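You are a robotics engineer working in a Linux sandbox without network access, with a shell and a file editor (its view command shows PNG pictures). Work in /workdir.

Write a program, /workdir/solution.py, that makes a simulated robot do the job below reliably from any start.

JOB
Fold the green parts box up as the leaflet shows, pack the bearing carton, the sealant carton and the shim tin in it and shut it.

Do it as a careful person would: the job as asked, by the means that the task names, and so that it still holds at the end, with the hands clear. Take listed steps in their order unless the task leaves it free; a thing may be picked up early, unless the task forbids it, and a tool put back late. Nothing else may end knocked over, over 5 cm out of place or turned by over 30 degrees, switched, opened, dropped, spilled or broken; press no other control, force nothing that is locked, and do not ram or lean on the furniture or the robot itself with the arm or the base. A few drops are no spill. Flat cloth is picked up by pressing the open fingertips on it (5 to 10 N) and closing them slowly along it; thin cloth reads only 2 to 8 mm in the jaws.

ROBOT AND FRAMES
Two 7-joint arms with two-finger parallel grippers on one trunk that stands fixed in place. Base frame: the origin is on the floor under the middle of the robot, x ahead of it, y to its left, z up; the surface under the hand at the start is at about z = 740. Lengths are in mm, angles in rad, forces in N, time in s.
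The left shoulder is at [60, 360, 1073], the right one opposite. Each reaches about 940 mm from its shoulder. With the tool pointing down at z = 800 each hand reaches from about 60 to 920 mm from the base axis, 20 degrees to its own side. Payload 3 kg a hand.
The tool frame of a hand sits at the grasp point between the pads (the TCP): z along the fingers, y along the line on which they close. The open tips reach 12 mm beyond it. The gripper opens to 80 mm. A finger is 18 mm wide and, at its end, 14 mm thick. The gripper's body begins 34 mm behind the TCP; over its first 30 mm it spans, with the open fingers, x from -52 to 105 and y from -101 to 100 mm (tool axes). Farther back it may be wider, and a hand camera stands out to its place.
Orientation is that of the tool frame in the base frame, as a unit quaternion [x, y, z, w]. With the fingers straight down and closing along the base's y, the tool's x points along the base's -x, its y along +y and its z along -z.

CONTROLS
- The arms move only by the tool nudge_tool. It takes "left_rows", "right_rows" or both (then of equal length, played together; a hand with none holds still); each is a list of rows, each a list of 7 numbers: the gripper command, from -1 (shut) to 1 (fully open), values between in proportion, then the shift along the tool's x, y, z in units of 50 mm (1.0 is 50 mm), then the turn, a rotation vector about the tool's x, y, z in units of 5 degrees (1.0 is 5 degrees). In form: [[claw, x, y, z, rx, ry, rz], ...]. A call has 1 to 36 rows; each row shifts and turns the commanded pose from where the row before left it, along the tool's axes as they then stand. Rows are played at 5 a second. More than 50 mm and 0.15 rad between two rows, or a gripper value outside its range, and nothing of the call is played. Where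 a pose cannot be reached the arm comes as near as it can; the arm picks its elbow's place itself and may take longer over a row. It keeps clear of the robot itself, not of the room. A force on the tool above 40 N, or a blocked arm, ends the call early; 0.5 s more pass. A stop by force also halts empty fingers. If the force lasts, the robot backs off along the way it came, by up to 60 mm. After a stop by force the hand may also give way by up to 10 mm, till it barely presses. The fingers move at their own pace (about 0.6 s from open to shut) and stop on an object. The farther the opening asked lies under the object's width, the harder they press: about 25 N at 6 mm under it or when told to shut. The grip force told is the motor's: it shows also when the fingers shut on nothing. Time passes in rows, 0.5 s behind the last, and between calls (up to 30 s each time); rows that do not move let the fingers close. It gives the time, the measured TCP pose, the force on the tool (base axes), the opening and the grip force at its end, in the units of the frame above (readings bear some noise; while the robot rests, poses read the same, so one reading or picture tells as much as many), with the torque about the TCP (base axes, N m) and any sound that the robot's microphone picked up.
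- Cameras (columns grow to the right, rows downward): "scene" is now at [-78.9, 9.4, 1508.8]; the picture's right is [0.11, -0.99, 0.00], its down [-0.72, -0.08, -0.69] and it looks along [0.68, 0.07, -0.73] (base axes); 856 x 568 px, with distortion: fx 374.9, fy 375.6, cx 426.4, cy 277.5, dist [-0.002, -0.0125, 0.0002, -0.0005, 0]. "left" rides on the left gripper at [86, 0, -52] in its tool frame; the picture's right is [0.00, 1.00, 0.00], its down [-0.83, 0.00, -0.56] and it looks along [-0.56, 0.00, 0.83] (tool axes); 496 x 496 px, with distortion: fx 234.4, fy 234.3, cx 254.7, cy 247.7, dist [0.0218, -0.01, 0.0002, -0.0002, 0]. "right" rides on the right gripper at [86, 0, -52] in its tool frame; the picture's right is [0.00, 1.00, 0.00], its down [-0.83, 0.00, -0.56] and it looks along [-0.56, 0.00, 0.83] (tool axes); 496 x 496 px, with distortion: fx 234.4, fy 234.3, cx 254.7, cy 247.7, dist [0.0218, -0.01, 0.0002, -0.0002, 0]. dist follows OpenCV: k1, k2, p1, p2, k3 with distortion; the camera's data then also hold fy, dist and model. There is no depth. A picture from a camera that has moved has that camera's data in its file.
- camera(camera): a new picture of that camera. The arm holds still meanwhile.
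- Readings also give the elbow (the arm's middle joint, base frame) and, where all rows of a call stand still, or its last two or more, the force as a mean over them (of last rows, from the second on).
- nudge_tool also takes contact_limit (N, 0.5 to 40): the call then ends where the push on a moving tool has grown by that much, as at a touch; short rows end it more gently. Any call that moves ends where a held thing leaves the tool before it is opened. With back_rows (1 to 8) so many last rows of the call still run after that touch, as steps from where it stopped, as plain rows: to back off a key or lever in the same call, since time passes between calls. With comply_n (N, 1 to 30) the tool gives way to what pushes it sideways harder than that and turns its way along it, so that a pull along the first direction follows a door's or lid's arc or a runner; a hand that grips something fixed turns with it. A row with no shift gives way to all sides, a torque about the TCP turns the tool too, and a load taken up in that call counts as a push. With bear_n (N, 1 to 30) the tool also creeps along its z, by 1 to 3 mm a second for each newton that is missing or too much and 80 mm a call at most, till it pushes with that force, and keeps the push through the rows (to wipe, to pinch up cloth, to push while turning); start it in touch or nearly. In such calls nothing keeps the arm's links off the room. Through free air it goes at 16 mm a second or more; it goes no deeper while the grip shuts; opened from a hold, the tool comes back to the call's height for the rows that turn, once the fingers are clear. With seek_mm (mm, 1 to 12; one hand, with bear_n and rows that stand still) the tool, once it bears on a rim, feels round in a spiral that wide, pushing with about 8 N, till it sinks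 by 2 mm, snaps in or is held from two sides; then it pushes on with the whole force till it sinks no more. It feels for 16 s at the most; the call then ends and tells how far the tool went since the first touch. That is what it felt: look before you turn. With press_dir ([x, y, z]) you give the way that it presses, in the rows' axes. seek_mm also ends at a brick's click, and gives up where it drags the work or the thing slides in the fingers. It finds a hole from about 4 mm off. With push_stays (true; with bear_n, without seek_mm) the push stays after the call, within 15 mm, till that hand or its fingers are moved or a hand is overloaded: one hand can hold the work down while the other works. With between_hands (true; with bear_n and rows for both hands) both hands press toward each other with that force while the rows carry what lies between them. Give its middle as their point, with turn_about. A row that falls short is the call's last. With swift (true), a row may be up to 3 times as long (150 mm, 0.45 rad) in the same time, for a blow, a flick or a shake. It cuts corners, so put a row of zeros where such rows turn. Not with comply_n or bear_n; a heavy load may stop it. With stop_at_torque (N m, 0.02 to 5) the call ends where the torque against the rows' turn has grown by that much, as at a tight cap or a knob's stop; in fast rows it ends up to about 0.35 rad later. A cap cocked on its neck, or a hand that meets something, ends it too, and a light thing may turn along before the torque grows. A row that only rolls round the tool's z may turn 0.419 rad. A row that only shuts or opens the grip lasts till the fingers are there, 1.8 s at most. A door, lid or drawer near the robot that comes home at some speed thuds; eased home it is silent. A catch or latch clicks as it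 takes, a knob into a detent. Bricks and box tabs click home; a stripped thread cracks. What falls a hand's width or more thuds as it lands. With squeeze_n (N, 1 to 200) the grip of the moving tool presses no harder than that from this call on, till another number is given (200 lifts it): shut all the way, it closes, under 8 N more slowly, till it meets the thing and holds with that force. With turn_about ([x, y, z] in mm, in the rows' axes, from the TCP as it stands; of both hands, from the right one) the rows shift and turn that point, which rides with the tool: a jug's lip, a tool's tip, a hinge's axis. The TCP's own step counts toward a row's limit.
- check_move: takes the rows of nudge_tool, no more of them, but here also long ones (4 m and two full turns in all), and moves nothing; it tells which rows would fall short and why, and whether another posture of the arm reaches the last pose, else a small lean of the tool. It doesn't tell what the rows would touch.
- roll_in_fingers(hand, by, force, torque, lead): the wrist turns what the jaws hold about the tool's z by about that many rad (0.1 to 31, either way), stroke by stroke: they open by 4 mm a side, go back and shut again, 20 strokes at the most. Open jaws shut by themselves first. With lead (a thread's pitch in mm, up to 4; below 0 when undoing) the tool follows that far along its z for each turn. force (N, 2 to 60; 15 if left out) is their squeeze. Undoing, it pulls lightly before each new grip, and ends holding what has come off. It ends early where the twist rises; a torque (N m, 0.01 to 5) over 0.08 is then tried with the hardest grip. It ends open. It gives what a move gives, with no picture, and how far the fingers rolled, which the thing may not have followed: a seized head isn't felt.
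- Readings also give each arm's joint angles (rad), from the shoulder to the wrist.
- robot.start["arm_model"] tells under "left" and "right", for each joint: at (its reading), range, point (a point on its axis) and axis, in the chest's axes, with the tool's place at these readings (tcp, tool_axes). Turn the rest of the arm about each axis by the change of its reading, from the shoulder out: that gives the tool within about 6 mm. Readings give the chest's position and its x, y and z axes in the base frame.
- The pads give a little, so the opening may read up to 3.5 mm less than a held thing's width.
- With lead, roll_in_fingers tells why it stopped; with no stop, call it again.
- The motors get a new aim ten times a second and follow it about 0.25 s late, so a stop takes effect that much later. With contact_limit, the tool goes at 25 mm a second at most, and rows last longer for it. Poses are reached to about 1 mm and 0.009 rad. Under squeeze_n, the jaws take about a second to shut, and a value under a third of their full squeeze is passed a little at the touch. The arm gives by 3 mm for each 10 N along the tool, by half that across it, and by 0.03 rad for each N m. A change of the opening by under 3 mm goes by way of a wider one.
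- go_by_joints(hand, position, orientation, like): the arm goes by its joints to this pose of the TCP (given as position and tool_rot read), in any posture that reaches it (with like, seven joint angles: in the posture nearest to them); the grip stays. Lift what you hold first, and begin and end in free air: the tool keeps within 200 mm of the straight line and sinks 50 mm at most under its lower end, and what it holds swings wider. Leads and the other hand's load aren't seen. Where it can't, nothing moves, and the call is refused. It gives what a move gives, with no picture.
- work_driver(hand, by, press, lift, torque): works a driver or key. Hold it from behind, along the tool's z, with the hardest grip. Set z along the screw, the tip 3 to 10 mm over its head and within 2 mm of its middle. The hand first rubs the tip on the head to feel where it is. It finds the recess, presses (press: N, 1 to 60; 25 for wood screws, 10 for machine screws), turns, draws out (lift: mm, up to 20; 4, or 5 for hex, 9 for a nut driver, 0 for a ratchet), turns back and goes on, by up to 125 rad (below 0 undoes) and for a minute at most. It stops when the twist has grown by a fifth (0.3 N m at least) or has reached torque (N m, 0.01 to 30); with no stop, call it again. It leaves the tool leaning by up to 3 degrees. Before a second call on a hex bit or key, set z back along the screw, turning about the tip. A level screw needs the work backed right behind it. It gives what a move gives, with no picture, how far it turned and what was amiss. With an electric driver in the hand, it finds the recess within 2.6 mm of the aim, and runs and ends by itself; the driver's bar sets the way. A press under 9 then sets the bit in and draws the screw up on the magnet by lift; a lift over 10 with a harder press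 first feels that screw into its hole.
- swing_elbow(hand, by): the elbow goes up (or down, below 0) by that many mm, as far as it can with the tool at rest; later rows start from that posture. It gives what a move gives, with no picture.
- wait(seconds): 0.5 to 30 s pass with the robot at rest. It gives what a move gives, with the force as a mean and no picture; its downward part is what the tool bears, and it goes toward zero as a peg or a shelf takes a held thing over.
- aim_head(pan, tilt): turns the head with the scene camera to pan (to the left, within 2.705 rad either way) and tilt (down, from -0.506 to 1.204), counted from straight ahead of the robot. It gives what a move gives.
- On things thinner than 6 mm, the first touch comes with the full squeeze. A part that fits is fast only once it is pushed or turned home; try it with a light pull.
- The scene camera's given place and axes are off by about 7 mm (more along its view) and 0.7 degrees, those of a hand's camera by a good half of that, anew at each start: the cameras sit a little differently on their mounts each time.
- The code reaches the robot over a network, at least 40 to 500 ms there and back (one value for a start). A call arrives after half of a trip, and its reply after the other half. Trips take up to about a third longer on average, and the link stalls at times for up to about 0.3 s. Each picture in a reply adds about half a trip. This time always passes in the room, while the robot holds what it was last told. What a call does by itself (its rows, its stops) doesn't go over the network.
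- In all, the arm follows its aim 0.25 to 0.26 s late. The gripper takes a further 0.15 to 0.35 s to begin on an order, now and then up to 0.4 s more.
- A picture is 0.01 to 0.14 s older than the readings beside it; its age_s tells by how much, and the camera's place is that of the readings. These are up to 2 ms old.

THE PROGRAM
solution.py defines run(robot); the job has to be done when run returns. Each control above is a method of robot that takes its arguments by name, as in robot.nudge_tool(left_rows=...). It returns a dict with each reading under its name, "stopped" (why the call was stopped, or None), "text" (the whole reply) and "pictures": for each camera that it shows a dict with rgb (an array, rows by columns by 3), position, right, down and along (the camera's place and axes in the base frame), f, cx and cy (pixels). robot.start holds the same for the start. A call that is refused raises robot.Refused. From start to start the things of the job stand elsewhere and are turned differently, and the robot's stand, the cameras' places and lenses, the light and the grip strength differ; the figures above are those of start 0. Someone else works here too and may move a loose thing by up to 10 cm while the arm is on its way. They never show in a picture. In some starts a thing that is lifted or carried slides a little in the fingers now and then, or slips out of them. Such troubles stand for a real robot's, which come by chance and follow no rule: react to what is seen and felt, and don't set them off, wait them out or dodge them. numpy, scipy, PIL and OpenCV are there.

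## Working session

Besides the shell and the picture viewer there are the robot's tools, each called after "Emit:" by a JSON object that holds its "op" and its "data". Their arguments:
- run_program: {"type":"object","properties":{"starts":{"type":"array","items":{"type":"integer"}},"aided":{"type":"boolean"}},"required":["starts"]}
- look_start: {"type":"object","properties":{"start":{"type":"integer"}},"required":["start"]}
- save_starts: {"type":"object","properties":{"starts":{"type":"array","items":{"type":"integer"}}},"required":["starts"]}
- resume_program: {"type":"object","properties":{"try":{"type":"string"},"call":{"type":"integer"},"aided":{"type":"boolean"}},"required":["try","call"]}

Start 0 reads:
t: 0.0
left_position: [479.7, 293.5, 997.9]
left_tool_rot: [0.0, 1.0, 0.0, 0.0]
left_force: [0.1, 0.1, 0.3]
left_ft_torque: [0.0, -0.03, -0.03]
left_grip_width: 79.8
left_grasp_force: 0.0
left_joint angles: [0.068, -0.269, 0.089, 2.569, 0.031, 0.841, 0.133]
left_elbow: [57.3, 352.5, 1398.2]
right_position: [648.8, -197.6, 1003.7]
right_tool_rot: [0.0, 1.0, 0.0, 0.0]
right_force: [0.6, -0.2, -0.8]
right_ft_torque: [-0.03, 0.01, 0.02]
right_grip_width: 80.0
right_grasp_force: 0.1
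right_joint angles: [0.197, 0.253, 0.077, 1.915, -0.023, 0.974, 0.284]
right_elbow: [214.9, -324.5, 1358.7]
chest position: [-0.1, 0.0, 1073.0]
chest axes: [[1.0, 0.0, 0.0], [0.0, 1.0, 0.0], [0.0, 0.0, 1.0]]
head pan, tilt: [0.11, 0.813]
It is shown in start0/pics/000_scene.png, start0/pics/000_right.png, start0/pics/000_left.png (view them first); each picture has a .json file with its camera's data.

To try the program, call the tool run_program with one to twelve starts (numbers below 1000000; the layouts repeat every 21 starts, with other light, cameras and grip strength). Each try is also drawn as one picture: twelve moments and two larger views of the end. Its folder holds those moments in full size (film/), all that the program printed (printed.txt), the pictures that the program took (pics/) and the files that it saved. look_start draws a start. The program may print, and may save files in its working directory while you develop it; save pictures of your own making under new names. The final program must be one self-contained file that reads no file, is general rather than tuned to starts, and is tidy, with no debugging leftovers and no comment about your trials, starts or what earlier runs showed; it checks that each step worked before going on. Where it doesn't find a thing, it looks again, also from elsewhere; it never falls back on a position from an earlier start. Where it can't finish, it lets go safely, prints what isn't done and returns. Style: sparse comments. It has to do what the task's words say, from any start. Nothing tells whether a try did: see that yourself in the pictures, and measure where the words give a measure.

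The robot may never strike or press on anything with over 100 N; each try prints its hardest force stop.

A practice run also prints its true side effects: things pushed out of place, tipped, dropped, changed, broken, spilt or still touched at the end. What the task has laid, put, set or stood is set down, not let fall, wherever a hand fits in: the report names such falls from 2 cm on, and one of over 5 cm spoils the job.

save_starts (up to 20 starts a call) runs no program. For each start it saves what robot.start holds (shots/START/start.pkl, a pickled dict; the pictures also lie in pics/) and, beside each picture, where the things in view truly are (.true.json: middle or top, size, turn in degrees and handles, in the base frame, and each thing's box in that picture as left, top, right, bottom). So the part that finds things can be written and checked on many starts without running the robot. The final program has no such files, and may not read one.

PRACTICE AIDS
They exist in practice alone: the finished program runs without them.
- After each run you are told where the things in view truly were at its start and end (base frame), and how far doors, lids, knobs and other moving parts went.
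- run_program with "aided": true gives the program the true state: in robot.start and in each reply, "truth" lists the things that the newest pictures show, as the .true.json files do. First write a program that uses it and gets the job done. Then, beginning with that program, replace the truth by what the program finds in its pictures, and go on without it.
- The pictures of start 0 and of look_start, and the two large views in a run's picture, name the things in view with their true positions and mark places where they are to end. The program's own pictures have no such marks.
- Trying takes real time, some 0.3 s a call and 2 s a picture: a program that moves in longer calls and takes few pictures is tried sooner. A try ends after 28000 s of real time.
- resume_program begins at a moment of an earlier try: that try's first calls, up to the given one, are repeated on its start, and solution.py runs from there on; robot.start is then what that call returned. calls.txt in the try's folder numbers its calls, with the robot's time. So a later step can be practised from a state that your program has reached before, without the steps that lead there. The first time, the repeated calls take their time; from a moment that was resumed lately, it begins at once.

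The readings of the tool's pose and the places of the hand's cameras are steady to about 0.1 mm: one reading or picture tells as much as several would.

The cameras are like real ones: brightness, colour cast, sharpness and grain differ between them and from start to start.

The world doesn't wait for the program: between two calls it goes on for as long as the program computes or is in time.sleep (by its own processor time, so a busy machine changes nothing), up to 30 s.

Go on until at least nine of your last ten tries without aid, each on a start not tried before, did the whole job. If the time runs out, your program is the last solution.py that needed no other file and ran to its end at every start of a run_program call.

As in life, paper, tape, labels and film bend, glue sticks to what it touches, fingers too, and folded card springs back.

```bash
cd /workdir; ls -laR . | head -60; cat start0/pics/*.json; nproc; free -g; python3 -c "import cv2, scipy, numpy; print(cv2.__version__, scipy.__version__, numpy.__version__)"
```

```text
.:
total 16
drwxr-xr-x  4 agent agent 4096 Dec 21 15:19 .
drwxr-xr-x 22 root  root  4096 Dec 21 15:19 ..
drwxr-xr-x  2 agent agent 4096 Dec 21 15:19 pics
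drwxr-xr-x  3 agent agent 4096 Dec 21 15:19 start0

./pics:
total 8
drwxr-xr-x 2 agent agent 4096 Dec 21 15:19 .
drwxr-xr-x 4 agent agent 4096 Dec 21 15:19 ..

./start0:
total 12
drwxr-xr-x 3 agent agent 4096 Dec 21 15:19 .
drwxr-xr-x 4 agent agent 4096 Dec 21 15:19 ..
drwxr-xr-x 2 agent agent 4096 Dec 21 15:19 pics

./start0/pics:
total 1400
drwxr-xr-x 2 agent agent   4096 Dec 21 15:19 .
drwxr-xr-x 3 agent agent   4096 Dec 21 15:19 ..
-rw-r--r-- 1 agent agent    269 Jan  1  1970 000_left.json
-rw-r--r-- 1 agent agent 381867 Jan  1  1970 000_left.png
-rw-r--r-- 1 agent agent    269 Jan  1  1970 000_right.json
-rw-r--r-- 1 agent agent 312269 Jan  1  1970 000_right.png
-rw-r--r-- 1 agent agent    271 Jan  1  1970 000_scene.json
-rw-r--r-- 1 agent agent 709298 Jan  1  1970 000_scene.png
{"position": [394.1, 294.7, 1050.0], "right": [0.0007, 1.0, 0.0002], "down": [0.8257, -0.0007, 0.564], "along": [0.564, -0.0002, -0.8257], "f": 234.4, "cx": 254.7, "cy": 247.7, "fy": 234.3, "dist": [0.0218, -0.01, 0.0002, -0.0002, 0], "model": "radial", "age_s": 0.027}{"position": [562.2, -197.8, 1055.7], "right": [0.0003, 1.0, 0.0005], "down": [0.826, -0.0005, 0.5637], "along": [0.5637, 0.0002, -0.826], "f": 234.4, "cx": 254.7, "cy": 247.7, "fy": 234.3, "dist": [0.0218, -0.01, 0.0002, -0.0002, 0], "model": "radial", "age_s": 0.039}{"position": [-78.9, 9.4, 1508.8], "right": [0.1092, -0.994, 0.0], "down": [-0.7226, -0.0794, -0.6867], "along": [0.6826, 0.075, -0.7269], "f": 374.9, "cx": 426.4, "cy": 277.5, "fy": 375.6, "dist": [-0.002, -0.0125, 0.0002, -0.0005, 0], "model": "radial", "age_s": 0.044}2
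               total        used        free      shared  buff/cache   available
Mem:               3           0           3           0           0           3
Swap:              0           0           0
4.12.0 1.16.1 2.3.5
```

View /workdir/start0/pics/000_scene.png

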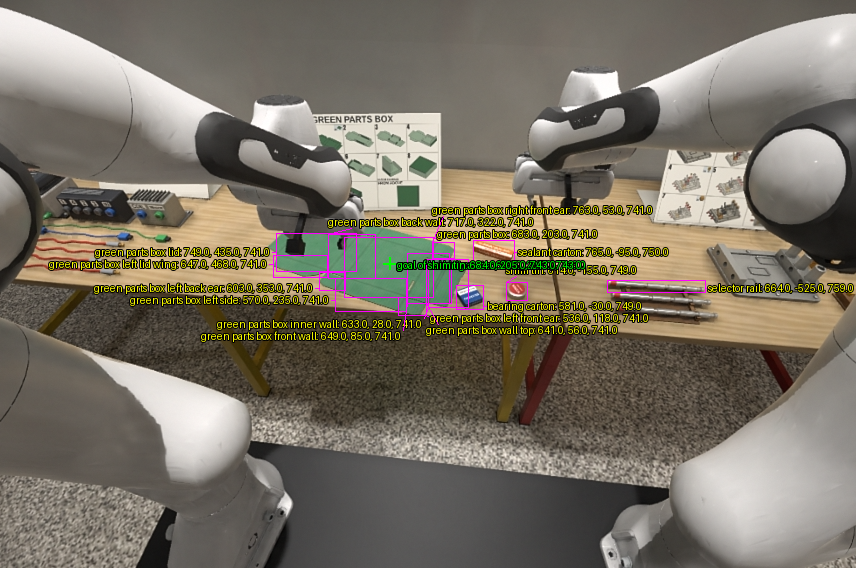

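View /workdir/start0/pics/000_right.png

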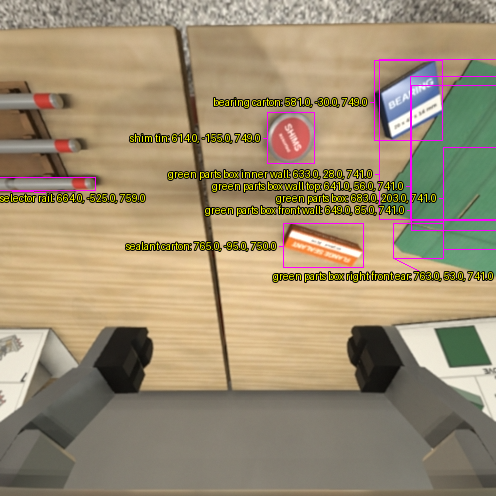

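View /workdir/start0/pics/000_left.png

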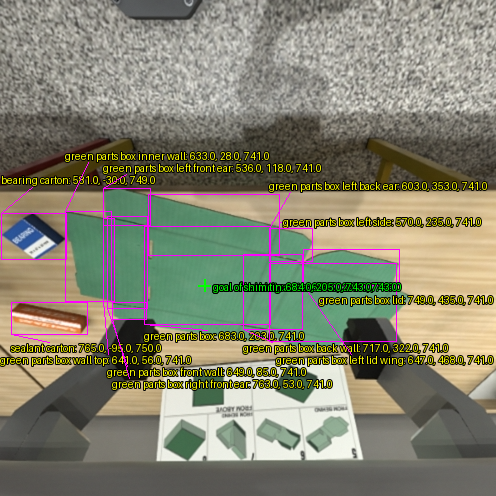

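Emit:
{"op": "save_starts", "data": {"starts": [0,1,2,3,4,5,6,7,8,9,10,11,12,13,14,15,16,17,18,19]}}

```text
shots/0: start.pkl, pics/000_scene.true.json, pics/000_right.true.json, pics/000_left.true.json
shots/1: start.pkl, pics/000_scene.true.json, pics/000_right.true.json, pics/000_left.true.json
shots/2: start.pkl, pics/000_scene.true.json, pics/000_right.true.json, pics/000_left.true.json
shots/3: start.pkl, pics/000_scene.true.json, pics/000_right.true.json, pics/000_left.true.json
shots/4: start.pkl, pics/000_scene.true.json, pics/000_right.true.json, pics/000_left.true.json
shots/5: start.pkl, pics/000_scene.true.json, pics/000_right.true.json, pics/000_left.true.json
shots/6: start.pkl, pics/000_scene.true.json, pics/000_right.true.json, pics/000_left.true.json
shots/7: start.pkl, pics/000_scene.true.json, pics/000_right.true.json, pics/000_left.true.json
shots/8: start.pkl, pics/000_scene.true.json, pics/000_right.true.json, pics/000_left.true.json
shots/9: start.pkl, pics/000_scene.true.json, pics/000_right.true.json, pics/000_left.true.json
shots/10: start.pkl, pics/000_scene.true.json, pics/000_right.true.json, pics/000_left.true.json
shots/11: start.pkl, pics/000_scene.true.json, pics/000_right.true.json, pics/000_left.true.json
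shots/12: start.pkl, pics/000_scene.true.json, pics/000_right.true.json, pics/000_left.true.json
shots/13: start.pkl, pics/000_scene.true.json, pics/000_right.true.json, pics/000_left.true.json
shots/14: start.pkl, pics/000_scene.true.json, pics/000_right.true.json, pics/000_left.true.json
shots/15: start.pkl, pics/000_scene.true.json, pics/000_right.true.json, pics/000_left.true.json
shots/16: start.pkl, pics/000_scene.true.json, pics/000_right.true.json, pics/000_left.true.json
shots/17: start.pkl, pics/000_scene.true.json, pics/000_right.true.json, pics/000_left.true.json
shots/18: start.pkl, pics/000_scene.true.json, pics/000_right.true.json, pics/000_left.true.json
shots/19: start.pkl, pics/000_scene.true.json, pics/000_right.true.json, pics/000_left.true.json
```

```bash
cd /workdir; ls -R shots | head -40; for f in shots/0/pics/*.true.json; do echo $f; cat $f; echo; done
```

```text
shots:
0
1
10
11
12
13
14
15
16
17
18
19
2
3
4
5
6
7
8
9

shots/0:
pics
start.pkl

shots/0/pics:
000_left.json
000_left.png
000_left.true.json
000_right.json
000_right.png
000_right.true.json
000_scene.json
000_scene.png
000_scene.true.json

shots/1:
pics
start.pkl
shots/0/pics/000_left.true.json
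{"time_s": 0.0, "things": [{"name": "green parts box", "centre": [683.0, 203.0, 741.0], "size": [183.0, 193.0, 3.0], "yaw": -16.0, "tilt": 0, "foot_top_z": [740.0, 743.0], "box": [144, 226, 270, 324]}, {"name": "bearing carton", "centre": [581.0, -30.0, 749.0], "size": [52.0, 52.0, 19.0], "yaw": 120.0, "tilt": 0, "foot_top_z": [740.0, 759.0], "box": [1, 213, 66, 259]}, {"name": "green parts box inside", "top": [684.0, 205.0, 743.0], "size": [156.0, 156.0], "yaw": -16.0}, {"name": "sealant carton", "centre": [765.0, -95.0, 750.0], "size": [115.0, 32.0, 21.0], "yaw": -109.0, "tilt": 0, "foot_top_z": [740.0, 761.0], "box": [11, 302, 87, 334]}, {"name": "shim tin", "centre": [614.0, -155.0, 749.0], "size": [53.0, 53.0, 19.0], "yaw": 31.0, "tilt": 0, "foot_top_z": [740.0, 759.0]}, {"name": "green parts box left side", "centre": [570.0, 235.0, 741.0], "moves": "turns", "axis": [0.27, 0.96, 0.0], "pivot": [595.0, 228.0, 741.0], "now": 0.0, "shut_open": [90.0, 0.0], "box": [148, 194, 279, 255]}, {"name": "green parts box left back ear", "centre": [603.0, 353.0, 741.0], "handles": [[620.0, 372.0, 741.0]], "moves": "turns", "axis": [0.96, -0.27, 0.0], "pivot": [595.0, 325.0, 741.0], "now": 0.0, "shut_open": [90.0, 0.0], "box": [269, 228, 312, 261]}, {"name": "green parts box left front ear", "centre": [536.0, 118.0, 741.0], "handles": [[540.0, 93.0, 741.0]], "moves": "turns", "axis": [-0.96, 0.27, 0.0], "pivot": [543.0, 146.0, 741.0], "now": -0.0, "shut_open": [90.0, 0.0], "box": [103, 188, 150, 225]}, {"name": "green parts box inner wall", "centre": [633.0, 28.0, 741.0], "handles": [[628.0, 10.0, 741.0]], "moves": "turns", "axis": [-0.96, 0.27, 0.0], "pivot": [640.0, 53.0, 741.0], "now": -0.0, "shut_open": [90.0, 0.0], "box": [65, 211, 111, 301]}, {"name": "green parts box back wall",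 "centre": [717.0, 322.0, 741.0], "moves": "turns", "axis": [0.96, -0.27, 0.0], "pivot": [710.0, 296.0, 741.0], "now": -0.0, "shut_open": [90.0, 0.0], "box": [243, 254, 302, 329]}, {"name": "green parts box left lid wing", "centre": [647.0, 468.0, 741.0], "handles": [[635.0, 484.0, 741.0]], "moves": "turns", "axis": [0.27, 0.96, 0.0], "pivot": [666.0, 459.0, 741.0], "now": 0.0, "shut_open": [90.0, 0.0], "box": [303, 249, 399, 285]}, {"name": "green parts box wall top", "centre": [641.0, 56.0, 741.0], "moves": "turns", "axis": [-0.96, 0.27, 0.0], "pivot": [642.0, 59.0, 741.0], "now": -0.0, "shut_open": [90.0, 0.0], "box": [103, 218, 114, 301]}, {"name": "green parts box front wall", "centre": [649.0, 85.0, 741.0], "moves": "turns", "axis": [-0.96, 0.27, 0.0], "pivot": [657.0, 110.0, 741.0], "now": -0.0, "shut_open": [90.0, 0.0], "box": [107, 216, 147, 308]}, {"name": "green parts box right front ear", "centre": [763.0, 53.0, 741.0], "handles": [[753.0, 32.0, 741.0]], "moves": "turns", "axis": [-0.96, 0.27, 0.0], "pivot": [772.0, 81.0, 741.0], "now": -0.0, "shut_open": [90.0, 0.0], "box": [112, 302, 146, 319]}, {"name": "green parts box lid", "centre": [749.0, 435.0, 741.0], "moves": "turns", "axis": [0.96, -0.27, 0.0], "pivot": [724.0, 347.0, 741.0], "now": 0.0, "shut_open": [90.0, 0.0], "box": [269, 263, 396, 341]}, {"name": "selector rail", "centre": [664.0, -525.0, 759.0], "size": [250.0, 14.0, 14.0], "yaw": -90.0, "tilt": 0, "foot_top_z": [752.0, 766.0]}]}
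shots/0/pics/000_right.true.json
{"time_s": 0.0, "things": [{"name": "green parts box", "centre": [683.0, 203.0, 741.0], "size": [183.0, 193.0, 3.0], "yaw": -16.0, "tilt": 0, "foot_top_z": [740.0, 743.0], "box": [443, 147, 513, 249]}, {"name": "bearing carton", "centre": [581.0, -30.0, 749.0], "size": [52.0, 52.0, 19.0], "yaw": 120.0, "tilt": 0, "foot_top_z": [740.0, 759.0], "box": [374, 60, 442, 140]}, {"name": "green parts box inside", "top": [684.0, 205.0, 743.0], "size": [156.0, 156.0], "yaw": -16.0}, {"name": "sealant carton", "centre": [765.0, -95.0, 750.0], "size": [115.0, 32.0, 21.0], "yaw": -109.0, "tilt": 0, "foot_top_z": [740.0, 761.0], "box": [283, 223, 363, 267]}, {"name": "shim tin", "centre": [614.0, -155.0, 749.0], "size": [53.0, 53.0, 19.0], "yaw": 31.0, "tilt": 0, "foot_top_z": [740.0, 759.0], "box": [267, 112, 314, 163]}, {"name": "green parts box left side", "centre": [570.0, 235.0, 741.0], "moves": "turns", "axis": [0.27, 0.96, 0.0], "pivot": [595.0, 228.0, 741.0], "now": 0.0, "shut_open": [90.0, 0.0]}, {"name": "green parts box left back ear", "centre": [603.0, 353.0, 741.0], "handles": [[620.0, 372.0, 741.0]], "moves": "turns", "axis": [0.96, -0.27, 0.0], "pivot": [595.0, 325.0, 741.0], "now": 0.0, "shut_open": [90.0, 0.0]}, {"name": "green parts box left front ear", "centre": [536.0, 118.0, 741.0], "handles": [[540.0, 93.0, 741.0]], "moves": "turns", "axis": [-0.96, 0.27, 0.0], "pivot": [543.0, 146.0, 741.0], "now": -0.0, "shut_open": [90.0, 0.0]}, {"name": "green parts box inner wall", "centre": [633.0, 28.0, 741.0], "handles": [[628.0, 10.0, 741.0]], "moves": "turns", "axis": [-0.96, 0.27, 0.0], "pivot": [640.0, 53.0, 741.0], "now": -0.0, "shut_open": [90.0, 0.0], "box": [379, 59, 513, 219]}, {"name": "green parts box back wall", "centre": [717.0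, 322.0, 741.0], "moves": "turns", "axis": [0.96, -0.27, 0.0], "pivot": [710.0, 296.0, 741.0], "now": -0.0, "shut_open": [90.0, 0.0]}, {"name": "green parts box left lid wing", "centre": [647.0, 468.0, 741.0], "handles": [[635.0, 484.0, 741.0]], "moves": "turns", "axis": [0.27, 0.96, 0.0], "pivot": [666.0, 459.0, 741.0], "now": 0.0, "shut_open": [90.0, 0.0]}, {"name": "green parts box wall top", "centre": [641.0, 56.0, 741.0], "moves": "turns", "axis": [-0.96, 0.27, 0.0], "pivot": [642.0, 59.0, 741.0], "now": -0.0, "shut_open": [90.0, 0.0], "box": [410, 76, 513, 220]}, {"name": "green parts box front wall", "centre": [649.0, 85.0, 741.0], "moves": "turns", "axis": [-0.96, 0.27, 0.0], "pivot": [657.0, 110.0, 741.0], "now": -0.0, "shut_open": [90.0, 0.0], "box": [411, 85, 513, 230]}, {"name": "green parts box right front ear", "centre": [763.0, 53.0, 741.0], "handles": [[753.0, 32.0, 741.0]], "moves": "turns", "axis": [-0.96, 0.27, 0.0], "pivot": [772.0, 81.0, 741.0], "now": -0.0, "shut_open": [90.0, 0.0], "box": [393, 223, 443, 258]}, {"name": "green parts box lid", "centre": [749.0, 435.0, 741.0], "moves": "turns", "axis": [0.96, -0.27, 0.0], "pivot": [724.0, 347.0, 741.0], "now": 0.0, "shut_open": [90.0, 0.0]}, {"name": "selector rail", "centre": [664.0, -525.0, 759.0], "size": [250.0, 14.0, 14.0], "yaw": -90.0, "tilt": 0, "foot_top_z": [752.0, 766.0], "box": [-4, 177, 95, 190]}]}
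shots/0/pics/000_scene.true.json
{"time_s": 0.0, "things": [{"name": "green parts box", "centre": [683.0, 203.0, 741.0], "size": [183.0, 193.0, 3.0], "yaw": -16.0, "tilt": 0, "foot_top_z": [740.0, 743.0], "box": [344, 237, 433, 297]}, {"name": "bearing carton", "centre": [581.0, -30.0, 749.0], "size": [52.0, 52.0, 19.0], "yaw": 120.0, "tilt": 0, "foot_top_z": [740.0, 759.0], "box": [456, 285, 483, 309]}, {"name": "green parts box inside", "top": [684.0, 205.0, 743.0], "size": [156.0, 156.0], "yaw": -16.0}, {"name": "sealant carton", "centre": [765.0, -95.0, 750.0], "size": [115.0, 32.0, 21.0], "yaw": -109.0, "tilt": 0, "foot_top_z": [740.0, 761.0], "box": [473, 240, 514, 263]}, {"name": "shim tin", "centre": [614.0, -155.0, 749.0], "size": [53.0, 53.0, 19.0], "yaw": 31.0, "tilt": 0, "foot_top_z": [740.0, 759.0], "box": [506, 282, 527, 300]}, {"name": "green parts box left side", "centre": [570.0, 235.0, 741.0], "moves": "turns", "axis": [0.27, 0.96, 0.0], "pivot": [595.0, 228.0, 741.0], "now": 0.0, "shut_open": [90.0, 0.0], "box": [335, 278, 406, 311]}, {"name": "green parts box left back ear", "centre": [603.0, 353.0, 741.0], "handles": [[620.0, 372.0, 741.0]], "moves": "turns", "axis": [0.96, -0.27, 0.0], "pivot": [595.0, 325.0, 741.0], "now": 0.0, "shut_open": [90.0, 0.0], "box": [319, 272, 345, 290]}, {"name": "green parts box left front ear", "centre": [536.0, 118.0, 741.0], "handles": [[540.0, 93.0, 741.0]], "moves": "turns", "axis": [-0.96, 0.27, 0.0], "pivot": [543.0, 146.0, 741.0], "now": -0.0, "shut_open": [90.0, 0.0], "box": [398, 297, 426, 315]}, {"name": "green parts box inner wall", "centre": [633.0, 28.0, 741.0], "handles": [[628.0, 10.0, 741.0]], "moves": "turns", "axis": [-0.96, 0.27, 0.0], "pivot": [640.0, 53.0, 741.0], "now": -0.0, "shut_open": [90.0,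 0.0], "box": [428, 259, 468, 307]}, {"name": "green parts box back wall", "centre": [717.0, 322.0, 741.0], "moves": "turns", "axis": [0.96, -0.27, 0.0], "pivot": [710.0, 296.0, 741.0], "now": -0.0, "shut_open": [90.0, 0.0], "box": [328, 234, 375, 278]}, {"name": "green parts box left lid wing", "centre": [647.0, 468.0, 741.0], "handles": [[635.0, 484.0, 741.0]], "moves": "turns", "axis": [0.27, 0.96, 0.0], "pivot": [666.0, 459.0, 741.0], "now": 0.0, "shut_open": [90.0, 0.0], "box": [273, 255, 327, 277]}, {"name": "green parts box wall top", "centre": [641.0, 56.0, 741.0], "moves": "turns", "axis": [-0.96, 0.27, 0.0], "pivot": [642.0, 59.0, 741.0], "now": -0.0, "shut_open": [90.0, 0.0], "box": [426, 259, 451, 303]}, {"name": "green parts box front wall", "centre": [649.0, 85.0, 741.0], "moves": "turns", "axis": [-0.96, 0.27, 0.0], "pivot": [657.0, 110.0, 741.0], "now": -0.0, "shut_open": [90.0, 0.0], "box": [407, 253, 449, 303]}, {"name": "green parts box right front ear", "centre": [763.0, 53.0, 741.0], "handles": [[753.0, 32.0, 741.0]], "moves": "turns", "axis": [-0.96, 0.27, 0.0], "pivot": [772.0, 81.0, 741.0], "now": -0.0, "shut_open": [90.0, 0.0], "box": [432, 242, 454, 258]}, {"name": "green parts box lid", "centre": [749.0, 435.0, 741.0], "moves": "turns", "axis": [0.96, -0.27, 0.0], "pivot": [724.0, 347.0, 741.0], "now": 0.0, "shut_open": [90.0, 0.0], "box": [276, 233, 356, 271]}, {"name": "selector rail", "centre": [664.0, -525.0, 759.0], "size": [250.0, 14.0, 14.0], "yaw": -90.0, "tilt": 0, "foot_top_z": [752.0, 766.0], "box": [607, 280, 705, 292]}]}
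```

```bash
cd /workdir; mkdir -p tmp; cat > tmp/mont.py <<'E'
import cv2,numpy as np,sys
def mont(files,cols,scale=1,out='tmp/m.png',labels=None):
    ims=[cv2.imread(f) if isinstance(f,str) else f for f in files]
    ims=[cv2.resize(i,None,fx=scale,fy=scale,interpolation=cv2.INTER_AREA if scale<1 else cv2.INTER_CUBIC) for i in ims]
    h=max(i.shape[0] for i in ims);w=max(i.shape[1] for i in ims)
    rows=(len(ims)+cols-1)//cols
    M=np.zeros((rows*h,cols*w,3),np.uint8)
    for k,i in enumerate(ims):
        M[k//cols*h:k//cols*h+i.shape[0],k%cols*w:k%cols*w+i.shape[1]]=i
        cv2.putText(M,str(labels[k] if labels else k),(k%cols*w+3,k//cols*h+16),0,0.55,(0,0,255),2)
    cv2.imwrite(out,M)
E
cat > tmp/a.py <<'E'
import sys; sys.path.insert(0,'tmp')
from mont import *
import json,pickle
mont([cv2.imread(f'shots/{i}/pics/000_scene.png')[60:400,130:730] for i in range(20)],4,0.8)
for i in range(20):
    T={}
    for c in ['scene','left','right']:
        for t in json.load(open(f'shots/{i}/pics/000_{c}.true.json'))['things']: T[t['name']]=t
    s=pickle.load(open(f'shots/{i}/start.pkl','rb'))
    print(i,[(n.split()[0],T[n]['centre'],T[n]['size'],T[n]['yaw']) for n in ['green parts box','bearing carton','sealant carton','shim tin'] if n in T], [n for n in T if 'green' not in n and n not in ['bearing carton','sealant carton','shim tin']])
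print({k:v for k,v in s.items() if k!='pictures'})
E
python3 tmp/a.py
```

```text
0 [('green', [683.0, 203.0, 741.0], [183.0, 193.0, 3.0], -16.0), ('bearing', [581.0, -30.0, 749.0], [52.0, 52.0, 19.0], 120.0), ('sealant', [765.0, -95.0, 750.0], [115.0, 32.0, 21.0], -109.0), ('shim', [614.0, -155.0, 749.0], [53.0, 53.0, 19.0], 31.0)] ['selector rail']
1 [('green', [653.0, 104.0, 741.0], [183.0, 193.0, 3.0], -15.0), ('bearing', [791.0, -126.0, 749.0], [52.0, 52.0, 19.0], -171.0), ('sealant', [621.0, -254.0, 750.0], [115.0, 32.0, 21.0], -156.0), ('shim', [682.0, -146.0, 749.0], [53.0, 53.0, 19.0], -31.0)] []
2 [('green', [682.0, 163.0, 741.0], [183.0, 193.0, 3.0], 4.0), ('bearing', [619.0, -213.0, 749.0], [52.0, 52.0, 19.0], -179.0), ('sealant', [574.0, -72.0, 750.0], [115.0, 32.0, 21.0], 82.0), ('shim', [826.0, -283.0, 749.0], [53.0, 53.0, 19.0], -15.0)] ['selector rail']
3 [('green', [713.0, 41.0, 741.0], [183.0, 193.0, 3.0], -1.0), ('bearing', [582.0, -162.0, 749.0], [52.0, 52.0, 19.0], 28.0), ('sealant', [629.0, -271.0, 750.0], [115.0, 32.0, 21.0], 36.0), ('shim', [930.0, -207.0, 749.0], [53.0, 53.0, 19.0], -5.0)] ['selector rail']
4 [('green', [718.0, 161.0, 741.0], [183.0, 193.0, 3.0], -8.0), ('bearing', [707.0, -130.0, 749.0], [52.0, 52.0, 19.0], 48.0), ('sealant', [818.0, -137.0, 750.0], [115.0, 32.0, 21.0], 145.0), ('shim', [815.0, -269.0, 749.0], [53.0, 53.0, 19.0], 160.0)] ['selector rail']
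5 [('green', [704.0, 273.0, 741.0], [183.0, 193.0, 3.0], 19.0), ('bearing', [578.0, 50.0, 749.0], [52.0, 52.0, 19.0], -155.0), ('sealant', [726.0, -88.0, 750.0], [115.0, 32.0, 21.0], 59.0), ('shim', [903.0, -90.0, 749.0], [53.0, 53.0, 19.0], -134.0)] []
6 [('green', [707.0, 368.0, 741.0], [183.0, 193.0, 3.0], 6.0), ('bearing', [634.0, 63.0, 749.0], [52.0, 52.0, 19.0], -98.0), ('sealant', [850.0, 75.0, 750.0], [115.0, 32.0, 21.0], 167.0), ('shim', [755.0, -35.0, 749.0], [53.0, 53.0, 19.0], 65.0)] ['selector rail']
7 [('green', [677.0, 252.0, 741.0], [183.0, 193.0, 3.0], -18.0), ('bearing', [627.0, 6.0, 749.0], [52.0, 52.0, 19.0], -129.0), ('sealant', [759.0, -120.0, 750.0], [115.0, 32.0, 21.0], 41.0), ('shim', [715.0, 4.0, 749.0], [53.0, 53.0, 19.0], 60.0)] []
8 [('green', [662.0, 212.0, 741.0], [183.0, 193.0, 3.0], 20.0), ('bearing', [658.0, -197.0, 749.0], [52.0, 52.0, 19.0], -42.0), ('sealant', [797.0, -155.0, 750.0], [115.0, 32.0, 21.0], 109.0), ('shim', [569.0, -96.0, 749.0], [53.0, 53.0, 19.0], 148.0)] ['selector rail']
9 [('green', [657.0, 243.0, 741.0], [183.0, 193.0, 3.0], 10.0), ('bearing', [821.0, -80.0, 749.0], [52.0, 52.0, 19.0], -153.0), ('sealant', [632.0, -89.0, 750.0], [115.0, 32.0, 21.0], -68.0), ('shim', [729.0, -87.0, 749.0], [53.0, 53.0, 19.0], -113.0)] []
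10 [('green', [645.0, 199.0, 741.0], [183.0, 193.0, 3.0], -2.0), ('bearing', [709.0, -209.0, 749.0], [52.0, 52.0, 19.0], -118.0), ('sealant', [870.0, -15.0, 750.0], [115.0, 32.0, 21.0], 166.0), ('shim', [820.0, -253.0, 749.0], [53.0, 53.0, 19.0], -165.0)] []
11 [('green', [731.0, 233.0, 741.0], [183.0, 193.0, 3.0], 7.0), ('bearing', [734.0, -72.0, 749.0], [52.0, 52.0, 19.0], 59.0), ('sealant', [570.0, -160.0, 750.0], [115.0, 32.0, 21.0], 88.0), ('shim', [642.0, -54.0, 749.0], [53.0, 53.0, 19.0], -46.0)] []
12 [('green', [747.0, 283.0, 741.0], [183.0, 193.0, 3.0], -5.0), ('bearing', [616.0, -78.0, 749.0], [52.0, 52.0, 19.0], -137.0), ('sealant', [755.0, -84.0, 750.0], [115.0, 32.0, 21.0], -136.0), ('shim', [756.0, 32.0, 749.0], [53.0, 53.0, 19.0], 44.0)] ['selector rail']
13 [('green', [700.0, 177.0, 741.0], [183.0, 193.0, 3.0], 13.0), ('bearing', [737.0, -258.0, 749.0], [52.0, 52.0, 19.0], 177.0), ('sealant', [842.0, -138.0, 750.0], [115.0, 32.0, 21.0], 157.0), ('shim', [639.0, -94.0, 749.0], [53.0, 53.0, 19.0], -170.0)] []
14 [('green', [720.0, 140.0, 741.0], [183.0, 193.0, 3.0], -7.0), ('bearing', [663.0, -193.0, 749.0], [52.0, 52.0, 19.0], -168.0), ('sealant', [536.0, -19.0, 750.0], [115.0, 32.0, 21.0], -93.0), ('shim', [793.0, -182.0, 749.0], [53.0, 53.0, 19.0], -152.0)] []
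15 [('green', [719.0, 216.0, 741.0], [183.0, 193.0, 3.0], -2.0), ('bearing', [764.0, -140.0, 749.0], [52.0, 52.0, 19.0], 80.0), ('sealant', [882.0, -72.0, 750.0], [115.0, 32.0, 21.0], 161.0), ('shim', [661.0, -195.0, 749.0], [53.0, 53.0, 19.0], -94.0)] ['selector rail']
16 [('green', [672.0, 168.0, 741.0], [183.0, 193.0, 3.0], 15.0), ('bearing', [735.0, -124.0, 749.0], [52.0, 52.0, 19.0], -14.0), ('sealant', [585.0, -222.0, 750.0], [115.0, 32.0, 21.0], 135.0), ('shim', [887.0, -165.0, 749.0], [53.0, 53.0, 19.0], 84.0)] []
17 [('green', [721.0, 313.0, 741.0], [183.0, 193.0, 3.0], 0.0), ('bearing', [710.0, -45.0, 749.0], [52.0, 52.0, 19.0], -135.0), ('sealant', [862.0, -66.0, 750.0], [115.0, 32.0, 21.0], 38.0), ('shim', [759.0, 72.0, 749.0], [53.0, 53.0, 19.0], -58.0)] ['selector rail']
18 [('green', [662.0, 396.0, 741.0], [183.0, 193.0, 3.0], -1.0), ('bearing', [882.0, -38.0, 749.0], [52.0, 52.0, 19.0], 172.0), ('sealant', [604.0, -45.0, 750.0], [115.0, 32.0, 21.0], -19.0), ('shim', [777.0, 24.0, 749.0], [53.0, 53.0, 19.0], -44.0)] []
19 [('green', [690.0, 216.0, 741.0], [183.0, 193.0, 3.0], 23.0), ('bearing', [620.0, -81.0, 749.0], [52.0, 52.0, 19.0], 28.0), ('sealant', [735.0, -230.0, 750.0], [115.0, 32.0, 21.0], -63.0), ('shim', [775.0, -49.0, 749.0], [53.0, 53.0, 19.0], -76.0)] ['selector rail']
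{'stopped': None, 'text': 't: 0.0\nleft_position: [511.4, 223.1, 1066.3]\nleft_tool_rot: [0.0, 1.0, 0.0, 0.0]\nleft_force: [-0.2, 0.7, 0.2]\nleft_ft_torque: [0.0, 0.04, 0.02]\nleft_grip_width: 80.0\nleft_grasp_force: 0.1\nleft_joint angles: [0.159, -0.222, 0.131, 2.328, 0.033, 1.033, 0.269]\nleft_elbow: [72.3, 347.0, 1398.0]\nright_position: [538.8, -269.6, 980.7]\nright_tool_rot: [0.0, 1.0, 0.0, 0.0]\nright_force: [-0.2, -0.2, 0.6]\nright_ft_torque: [0.02, 0.02, 0.02]\nright_grip_width: 79.9\nright_grasp_force: 0.0\nright_joint angles: [0.103, -0.056, 0.084, 2.389, 0.007, 0.808, 0.182]\nright_elbow: [122.1, -346.4, 1394.8]\nchest position: [0.0, -0.0, 1073.0]\nchest axes: [[1.0, 0.0, 0.0], [0.0, 1.0, 0.0], [0.0, 0.0, 1.0]]\nhead pan, tilt: [0.038, 0.775]', 't': 0.0, 'left_position': [511.4, 223.1, 1066.3], 'left_tool_rot': [0.0, 1.0, 0.0, 0.0], 'left_force': [-0.2, 0.7, 0.2], 'left_ft_torque': [0.0, 0.04, 0.02], 'left_grip_width': 80.0, 'left_grasp_force': 0.1, 'left_joint angles': [0.159, -0.222, 0.131, 2.328, 0.033, 1.033, 0.269], 'left_elbow': [72.3, 347.0, 1398.0], 'right_position': [538.8, -269.6, 980.7], 'right_tool_rot': [0.0, 1.0, 0.0, 0.0], 'right_force': [-0.2, -0.2, 0.6], 'right_ft_torque': [0.02, 0.02, 0.02], 'right_grip_width': 79.9, 'right_grasp_force': 0.0, 'right_joint angles': [0.103, -0.056, 0.084, 2.389, 0.007, 0.808, 0.182], 'right_elbow': [122.1, -346.4, 1394.8], 'chest position': [0.0, -0.0, 1073.0], 'chest axes': [[1.0, 0.0, 0.0], [0.0, 1.0, 0.0], [0.0, 0.0, 1.0]], 'head pan, tilt': [0.038, 0.775], 'arm_model': {'left': {'at': [0.15882, -0.22148, 0.1302, 2.32862, 0.03316, 1.03289, 0.26878], 'range': [[-2.86234, 2.86234], [-1.72788, 1.72788], [-2.86234, 2.86234], [0.10472, 3.03687], [-2.86234, 2.86234], [-0.57596, 3.12414], [-3.64774, 2.07694]], 'point':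 [[60.0, 360.0, 0.0], [60.0, 360.0, 0.0], [-8.5, 371.0, 308.3], [68.6, 347.8, 326.3], [426.5, 246.3, 200.3], [426.5, 246.3, 200.3], [511.4, 223.0, 93.3]], 'axis': [[0.0, 0.0, -1.0], [0.1582, 0.9874, 0.0], [0.2168, -0.0347, -0.9756], [0.2818, 0.959, 0.0285], [-0.8279, 0.2281, 0.5123], [0.2656, 0.9641, 0.0001], [0.0, -0.0001, 1.0]], 'slides': [False, False, False, False, False, False, False], 'tcp': [511.3, 223.0, -6.7], 'tool_axes': [[-1.0, 0.0, 0.0], [0.0, 1.0, 0.0001], [0.0, 0.0001, -1.0]]}, 'right': {'at': [0.10332, -0.05637, 0.08325, 2.38936, 0.00646, 0.80844, 0.18186], 'range': [[-2.86234, 2.86234], [-1.72788, 1.72788], [-2.86234, 2.86234], [0.10472, 3.03687], [-2.86234, 2.86234], [-0.57596, 3.12414], [-3.64774, 2.07694]], 'point': [[60.0, -360.0, 0.0], [60.0, -360.0, 0.0], [42.3, -361.8, 315.5], [123.2, -346.6, 320.1], [452.3, -285.5, 114.6], [452.3, -285.5, 114.6], [538.8, -269.6, 7.6]], 'axis': [[0.0, 0.0, 1.0], [-0.1031, 0.9947, 0.0], [-0.0561, -0.0058, 0.9984], [-0.1853, 0.9827, -0.0047], [0.7113, 0.1308, -0.6906], [-0.1809, 0.9835, 0.0], [0.0, 0.0, -1.0]], 'slides': [False, False, False, False, False, False, False], 'tcp': [538.8, -269.6, -92.4], 'tool_axes': [[-1.0, 0.0, 0.0], [0.0, 1.0, 0.0], [0.0, 0.0, -1.0]]}}}
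```

View /workdir/tmp/m.png

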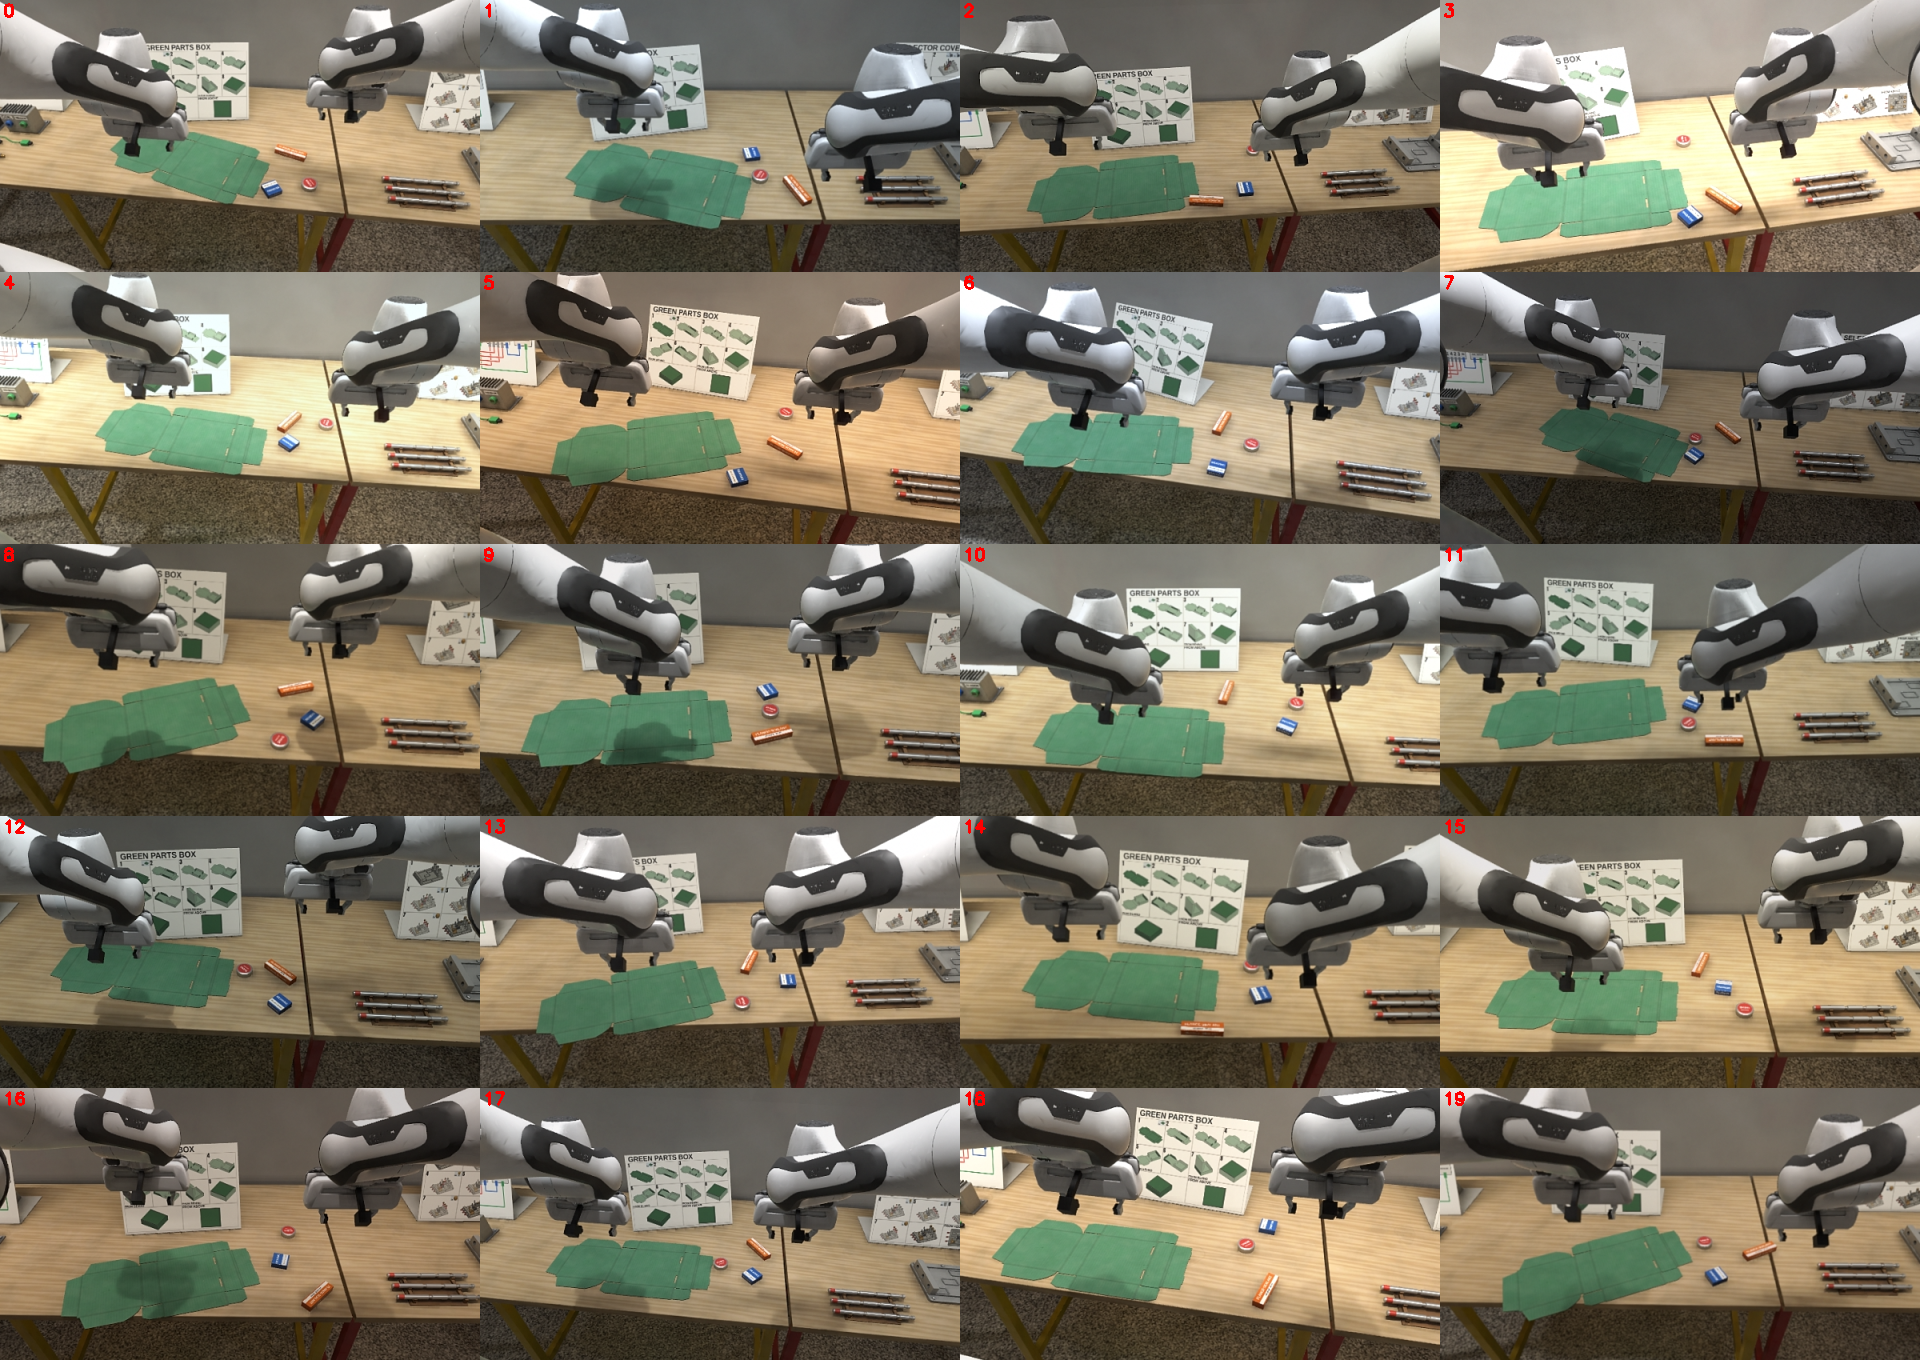

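```bash
cd /workdir; cat > tmp/a.py <<'E'
import json,numpy as np
for i in range(20):
    T={}
    for c in ['scene','left','right']:
        for t in json.load(open(f'shots/{i}/pics/000_{c}.true.json'))['things']: T[t['name']]=t
    b=T['green parts box']; c=np.array(b['centre']); 
    if i==0: acc={}
    ax=np.array(T['green parts box front wall']['pivot'])-np.array(T['green parts box back wall']['pivot']) if 'green parts box back wall' in T and 'green parts box front wall' in T else None
    a=np.radians(b['yaw']); R=np.array([[np.cos(a),np.sin(a),0],[-np.sin(a),np.cos(a),0],[0,0,1]])
    for n,t in T.items():
        if 'pivot' in t:
            acc.setdefault(n,[]).append(np.r_[R@(np.array(t['centre'])-c),R@(np.array(t['pivot'])-c),R@np.array(t['axis']),R@(np.array(t.get('handles',[c])[0])-c),t['shut_open']])
np.set_printoptions(precision=1,suppress=True,linewidth=200)
for n,v in acc.items(): print(n[16:].ljust(18),len(v),np.mean(v,0))
E
python3 tmp/a.py
cat > solution.py <<'E'
import numpy as np, cv2
from scipy.spatial.transform import Rotation as Rot

def run(robot):
    st={'r':robot.start}
    def pose(h):
        r=st['r']; return np.array(r[h+'_position'],float),Rot.from_quat(r[h+'_tool_rot'])
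    def go(h,p,R,g=1):
        p0,R0=pose(h); p=np.array(p,float)
        rv=(R0.inv()*R).as_rotvec()
        n=int(max(np.ceil(np.linalg.norm(p-p0)/45),np.ceil(np.linalg.norm(rv)/0.14),1))
        rows=[]
        for i in range(n):
            Ri=R0*Rot.from_rotvec(rv*i/n)
            rows.append([g,*(Ri.inv().apply((p-p0)/n)/50),*(rv/n/np.radians(5))])
        r=robot.nudge_tool(**{h+'_rows':[[float(x) for x in q] for q in rows]}); st['r']=r
        print(r['text']); print(list(r['pictures']),[k for k in r])
    D=Rot.from_quat([0,1,0,0])
    go('right',[500,-400,1050],D)
    for p,t in [([760,200,1000],-30),([850,180,950],-40),([860,140,920],-30),([860,230,900],-30)]:
        go('left',p,Rot.from_euler('y',t,degrees=True)*D)
        robot.camera(camera='left')
    for p in [[700,200,950],[680,420,900],[650,200,880],[620,60,860],[720,60,860]]:
        go('left',p,Rot.from_euler('y',30,degrees=True)*D)
        robot.camera(camera='left')
    robot.camera(camera='scene')
E
```

```text
left side          20 [-118.2   -0.3    0.   -91.5   -0.2    0.    -0.     1.     0.     0.     0.     0.    90.     0. ]
left back ear      20 [-118.2  122.3    0.  -118.8   93.     0.     1.     0.     0.  -107.7  144.9    0.    90.     0. ]
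left front ear     20 [-117.9 -122.6    0.  -118.7  -93.5    0.    -1.    -0.     0.  -107.4 -145.4    0.    90.     0. ]
inner wall         17 [   0.5 -182.6    0.     0.5 -156.6    0.    -1.    -0.     0.     0.4 -200.9    0.    90.     0. ]
back wall          20 [ -0.2 123.2   0.   -0.1  96.5   0.    1.    0.    0.    0.    0.    0.   90.    0. ]
left lid wing      19 [-108.2  244.5    0.   -87.3  241.     0.    -0.     1.     0.  -124.2  256.8    0.    90.     0. ]
wall top           17 [   0.2 -153.2    0.     0.2 -149.7    0.    -1.    -0.     0.     0.     0.     0.    90.     0. ]
front wall         17 [   0.  -123.3    0.     0.2  -96.7    0.    -1.    -0.     0.     0.     0.     0.    90.     0. ]
right front ear    4 [ 118.  -123.1    0.   118.8  -93.5    0.    -1.    -0.     0.   113.8 -145.6    0.    90.     0. ]
lid                16 [ -0.4 241.2   0.   -0.3 149.6   0.    1.    0.    0.    0.    0.    0.   90.    0. ]
right back ear     10 [117.9 122.1   0.  118.9  92.7   0.    1.   -0.    0.  113.6 144.8   0.   90.    0. ]
right side         10 [118.1  -0.2   0.   91.4  -0.3   0.    0.   -1.    0.    0.    0.    0.   90.    0. ]
right lid wing     3 [108.3 244.    0.   87.4 240.5   0.   -0.   -1.    0.  124.6 256.4   0.   90.    0. ]
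lid flap           3 [ -0.4 354.6   0.   -0.  332.3   0.    1.    0.    0.   -0.1 369.4   0.   90.    0. ]
```

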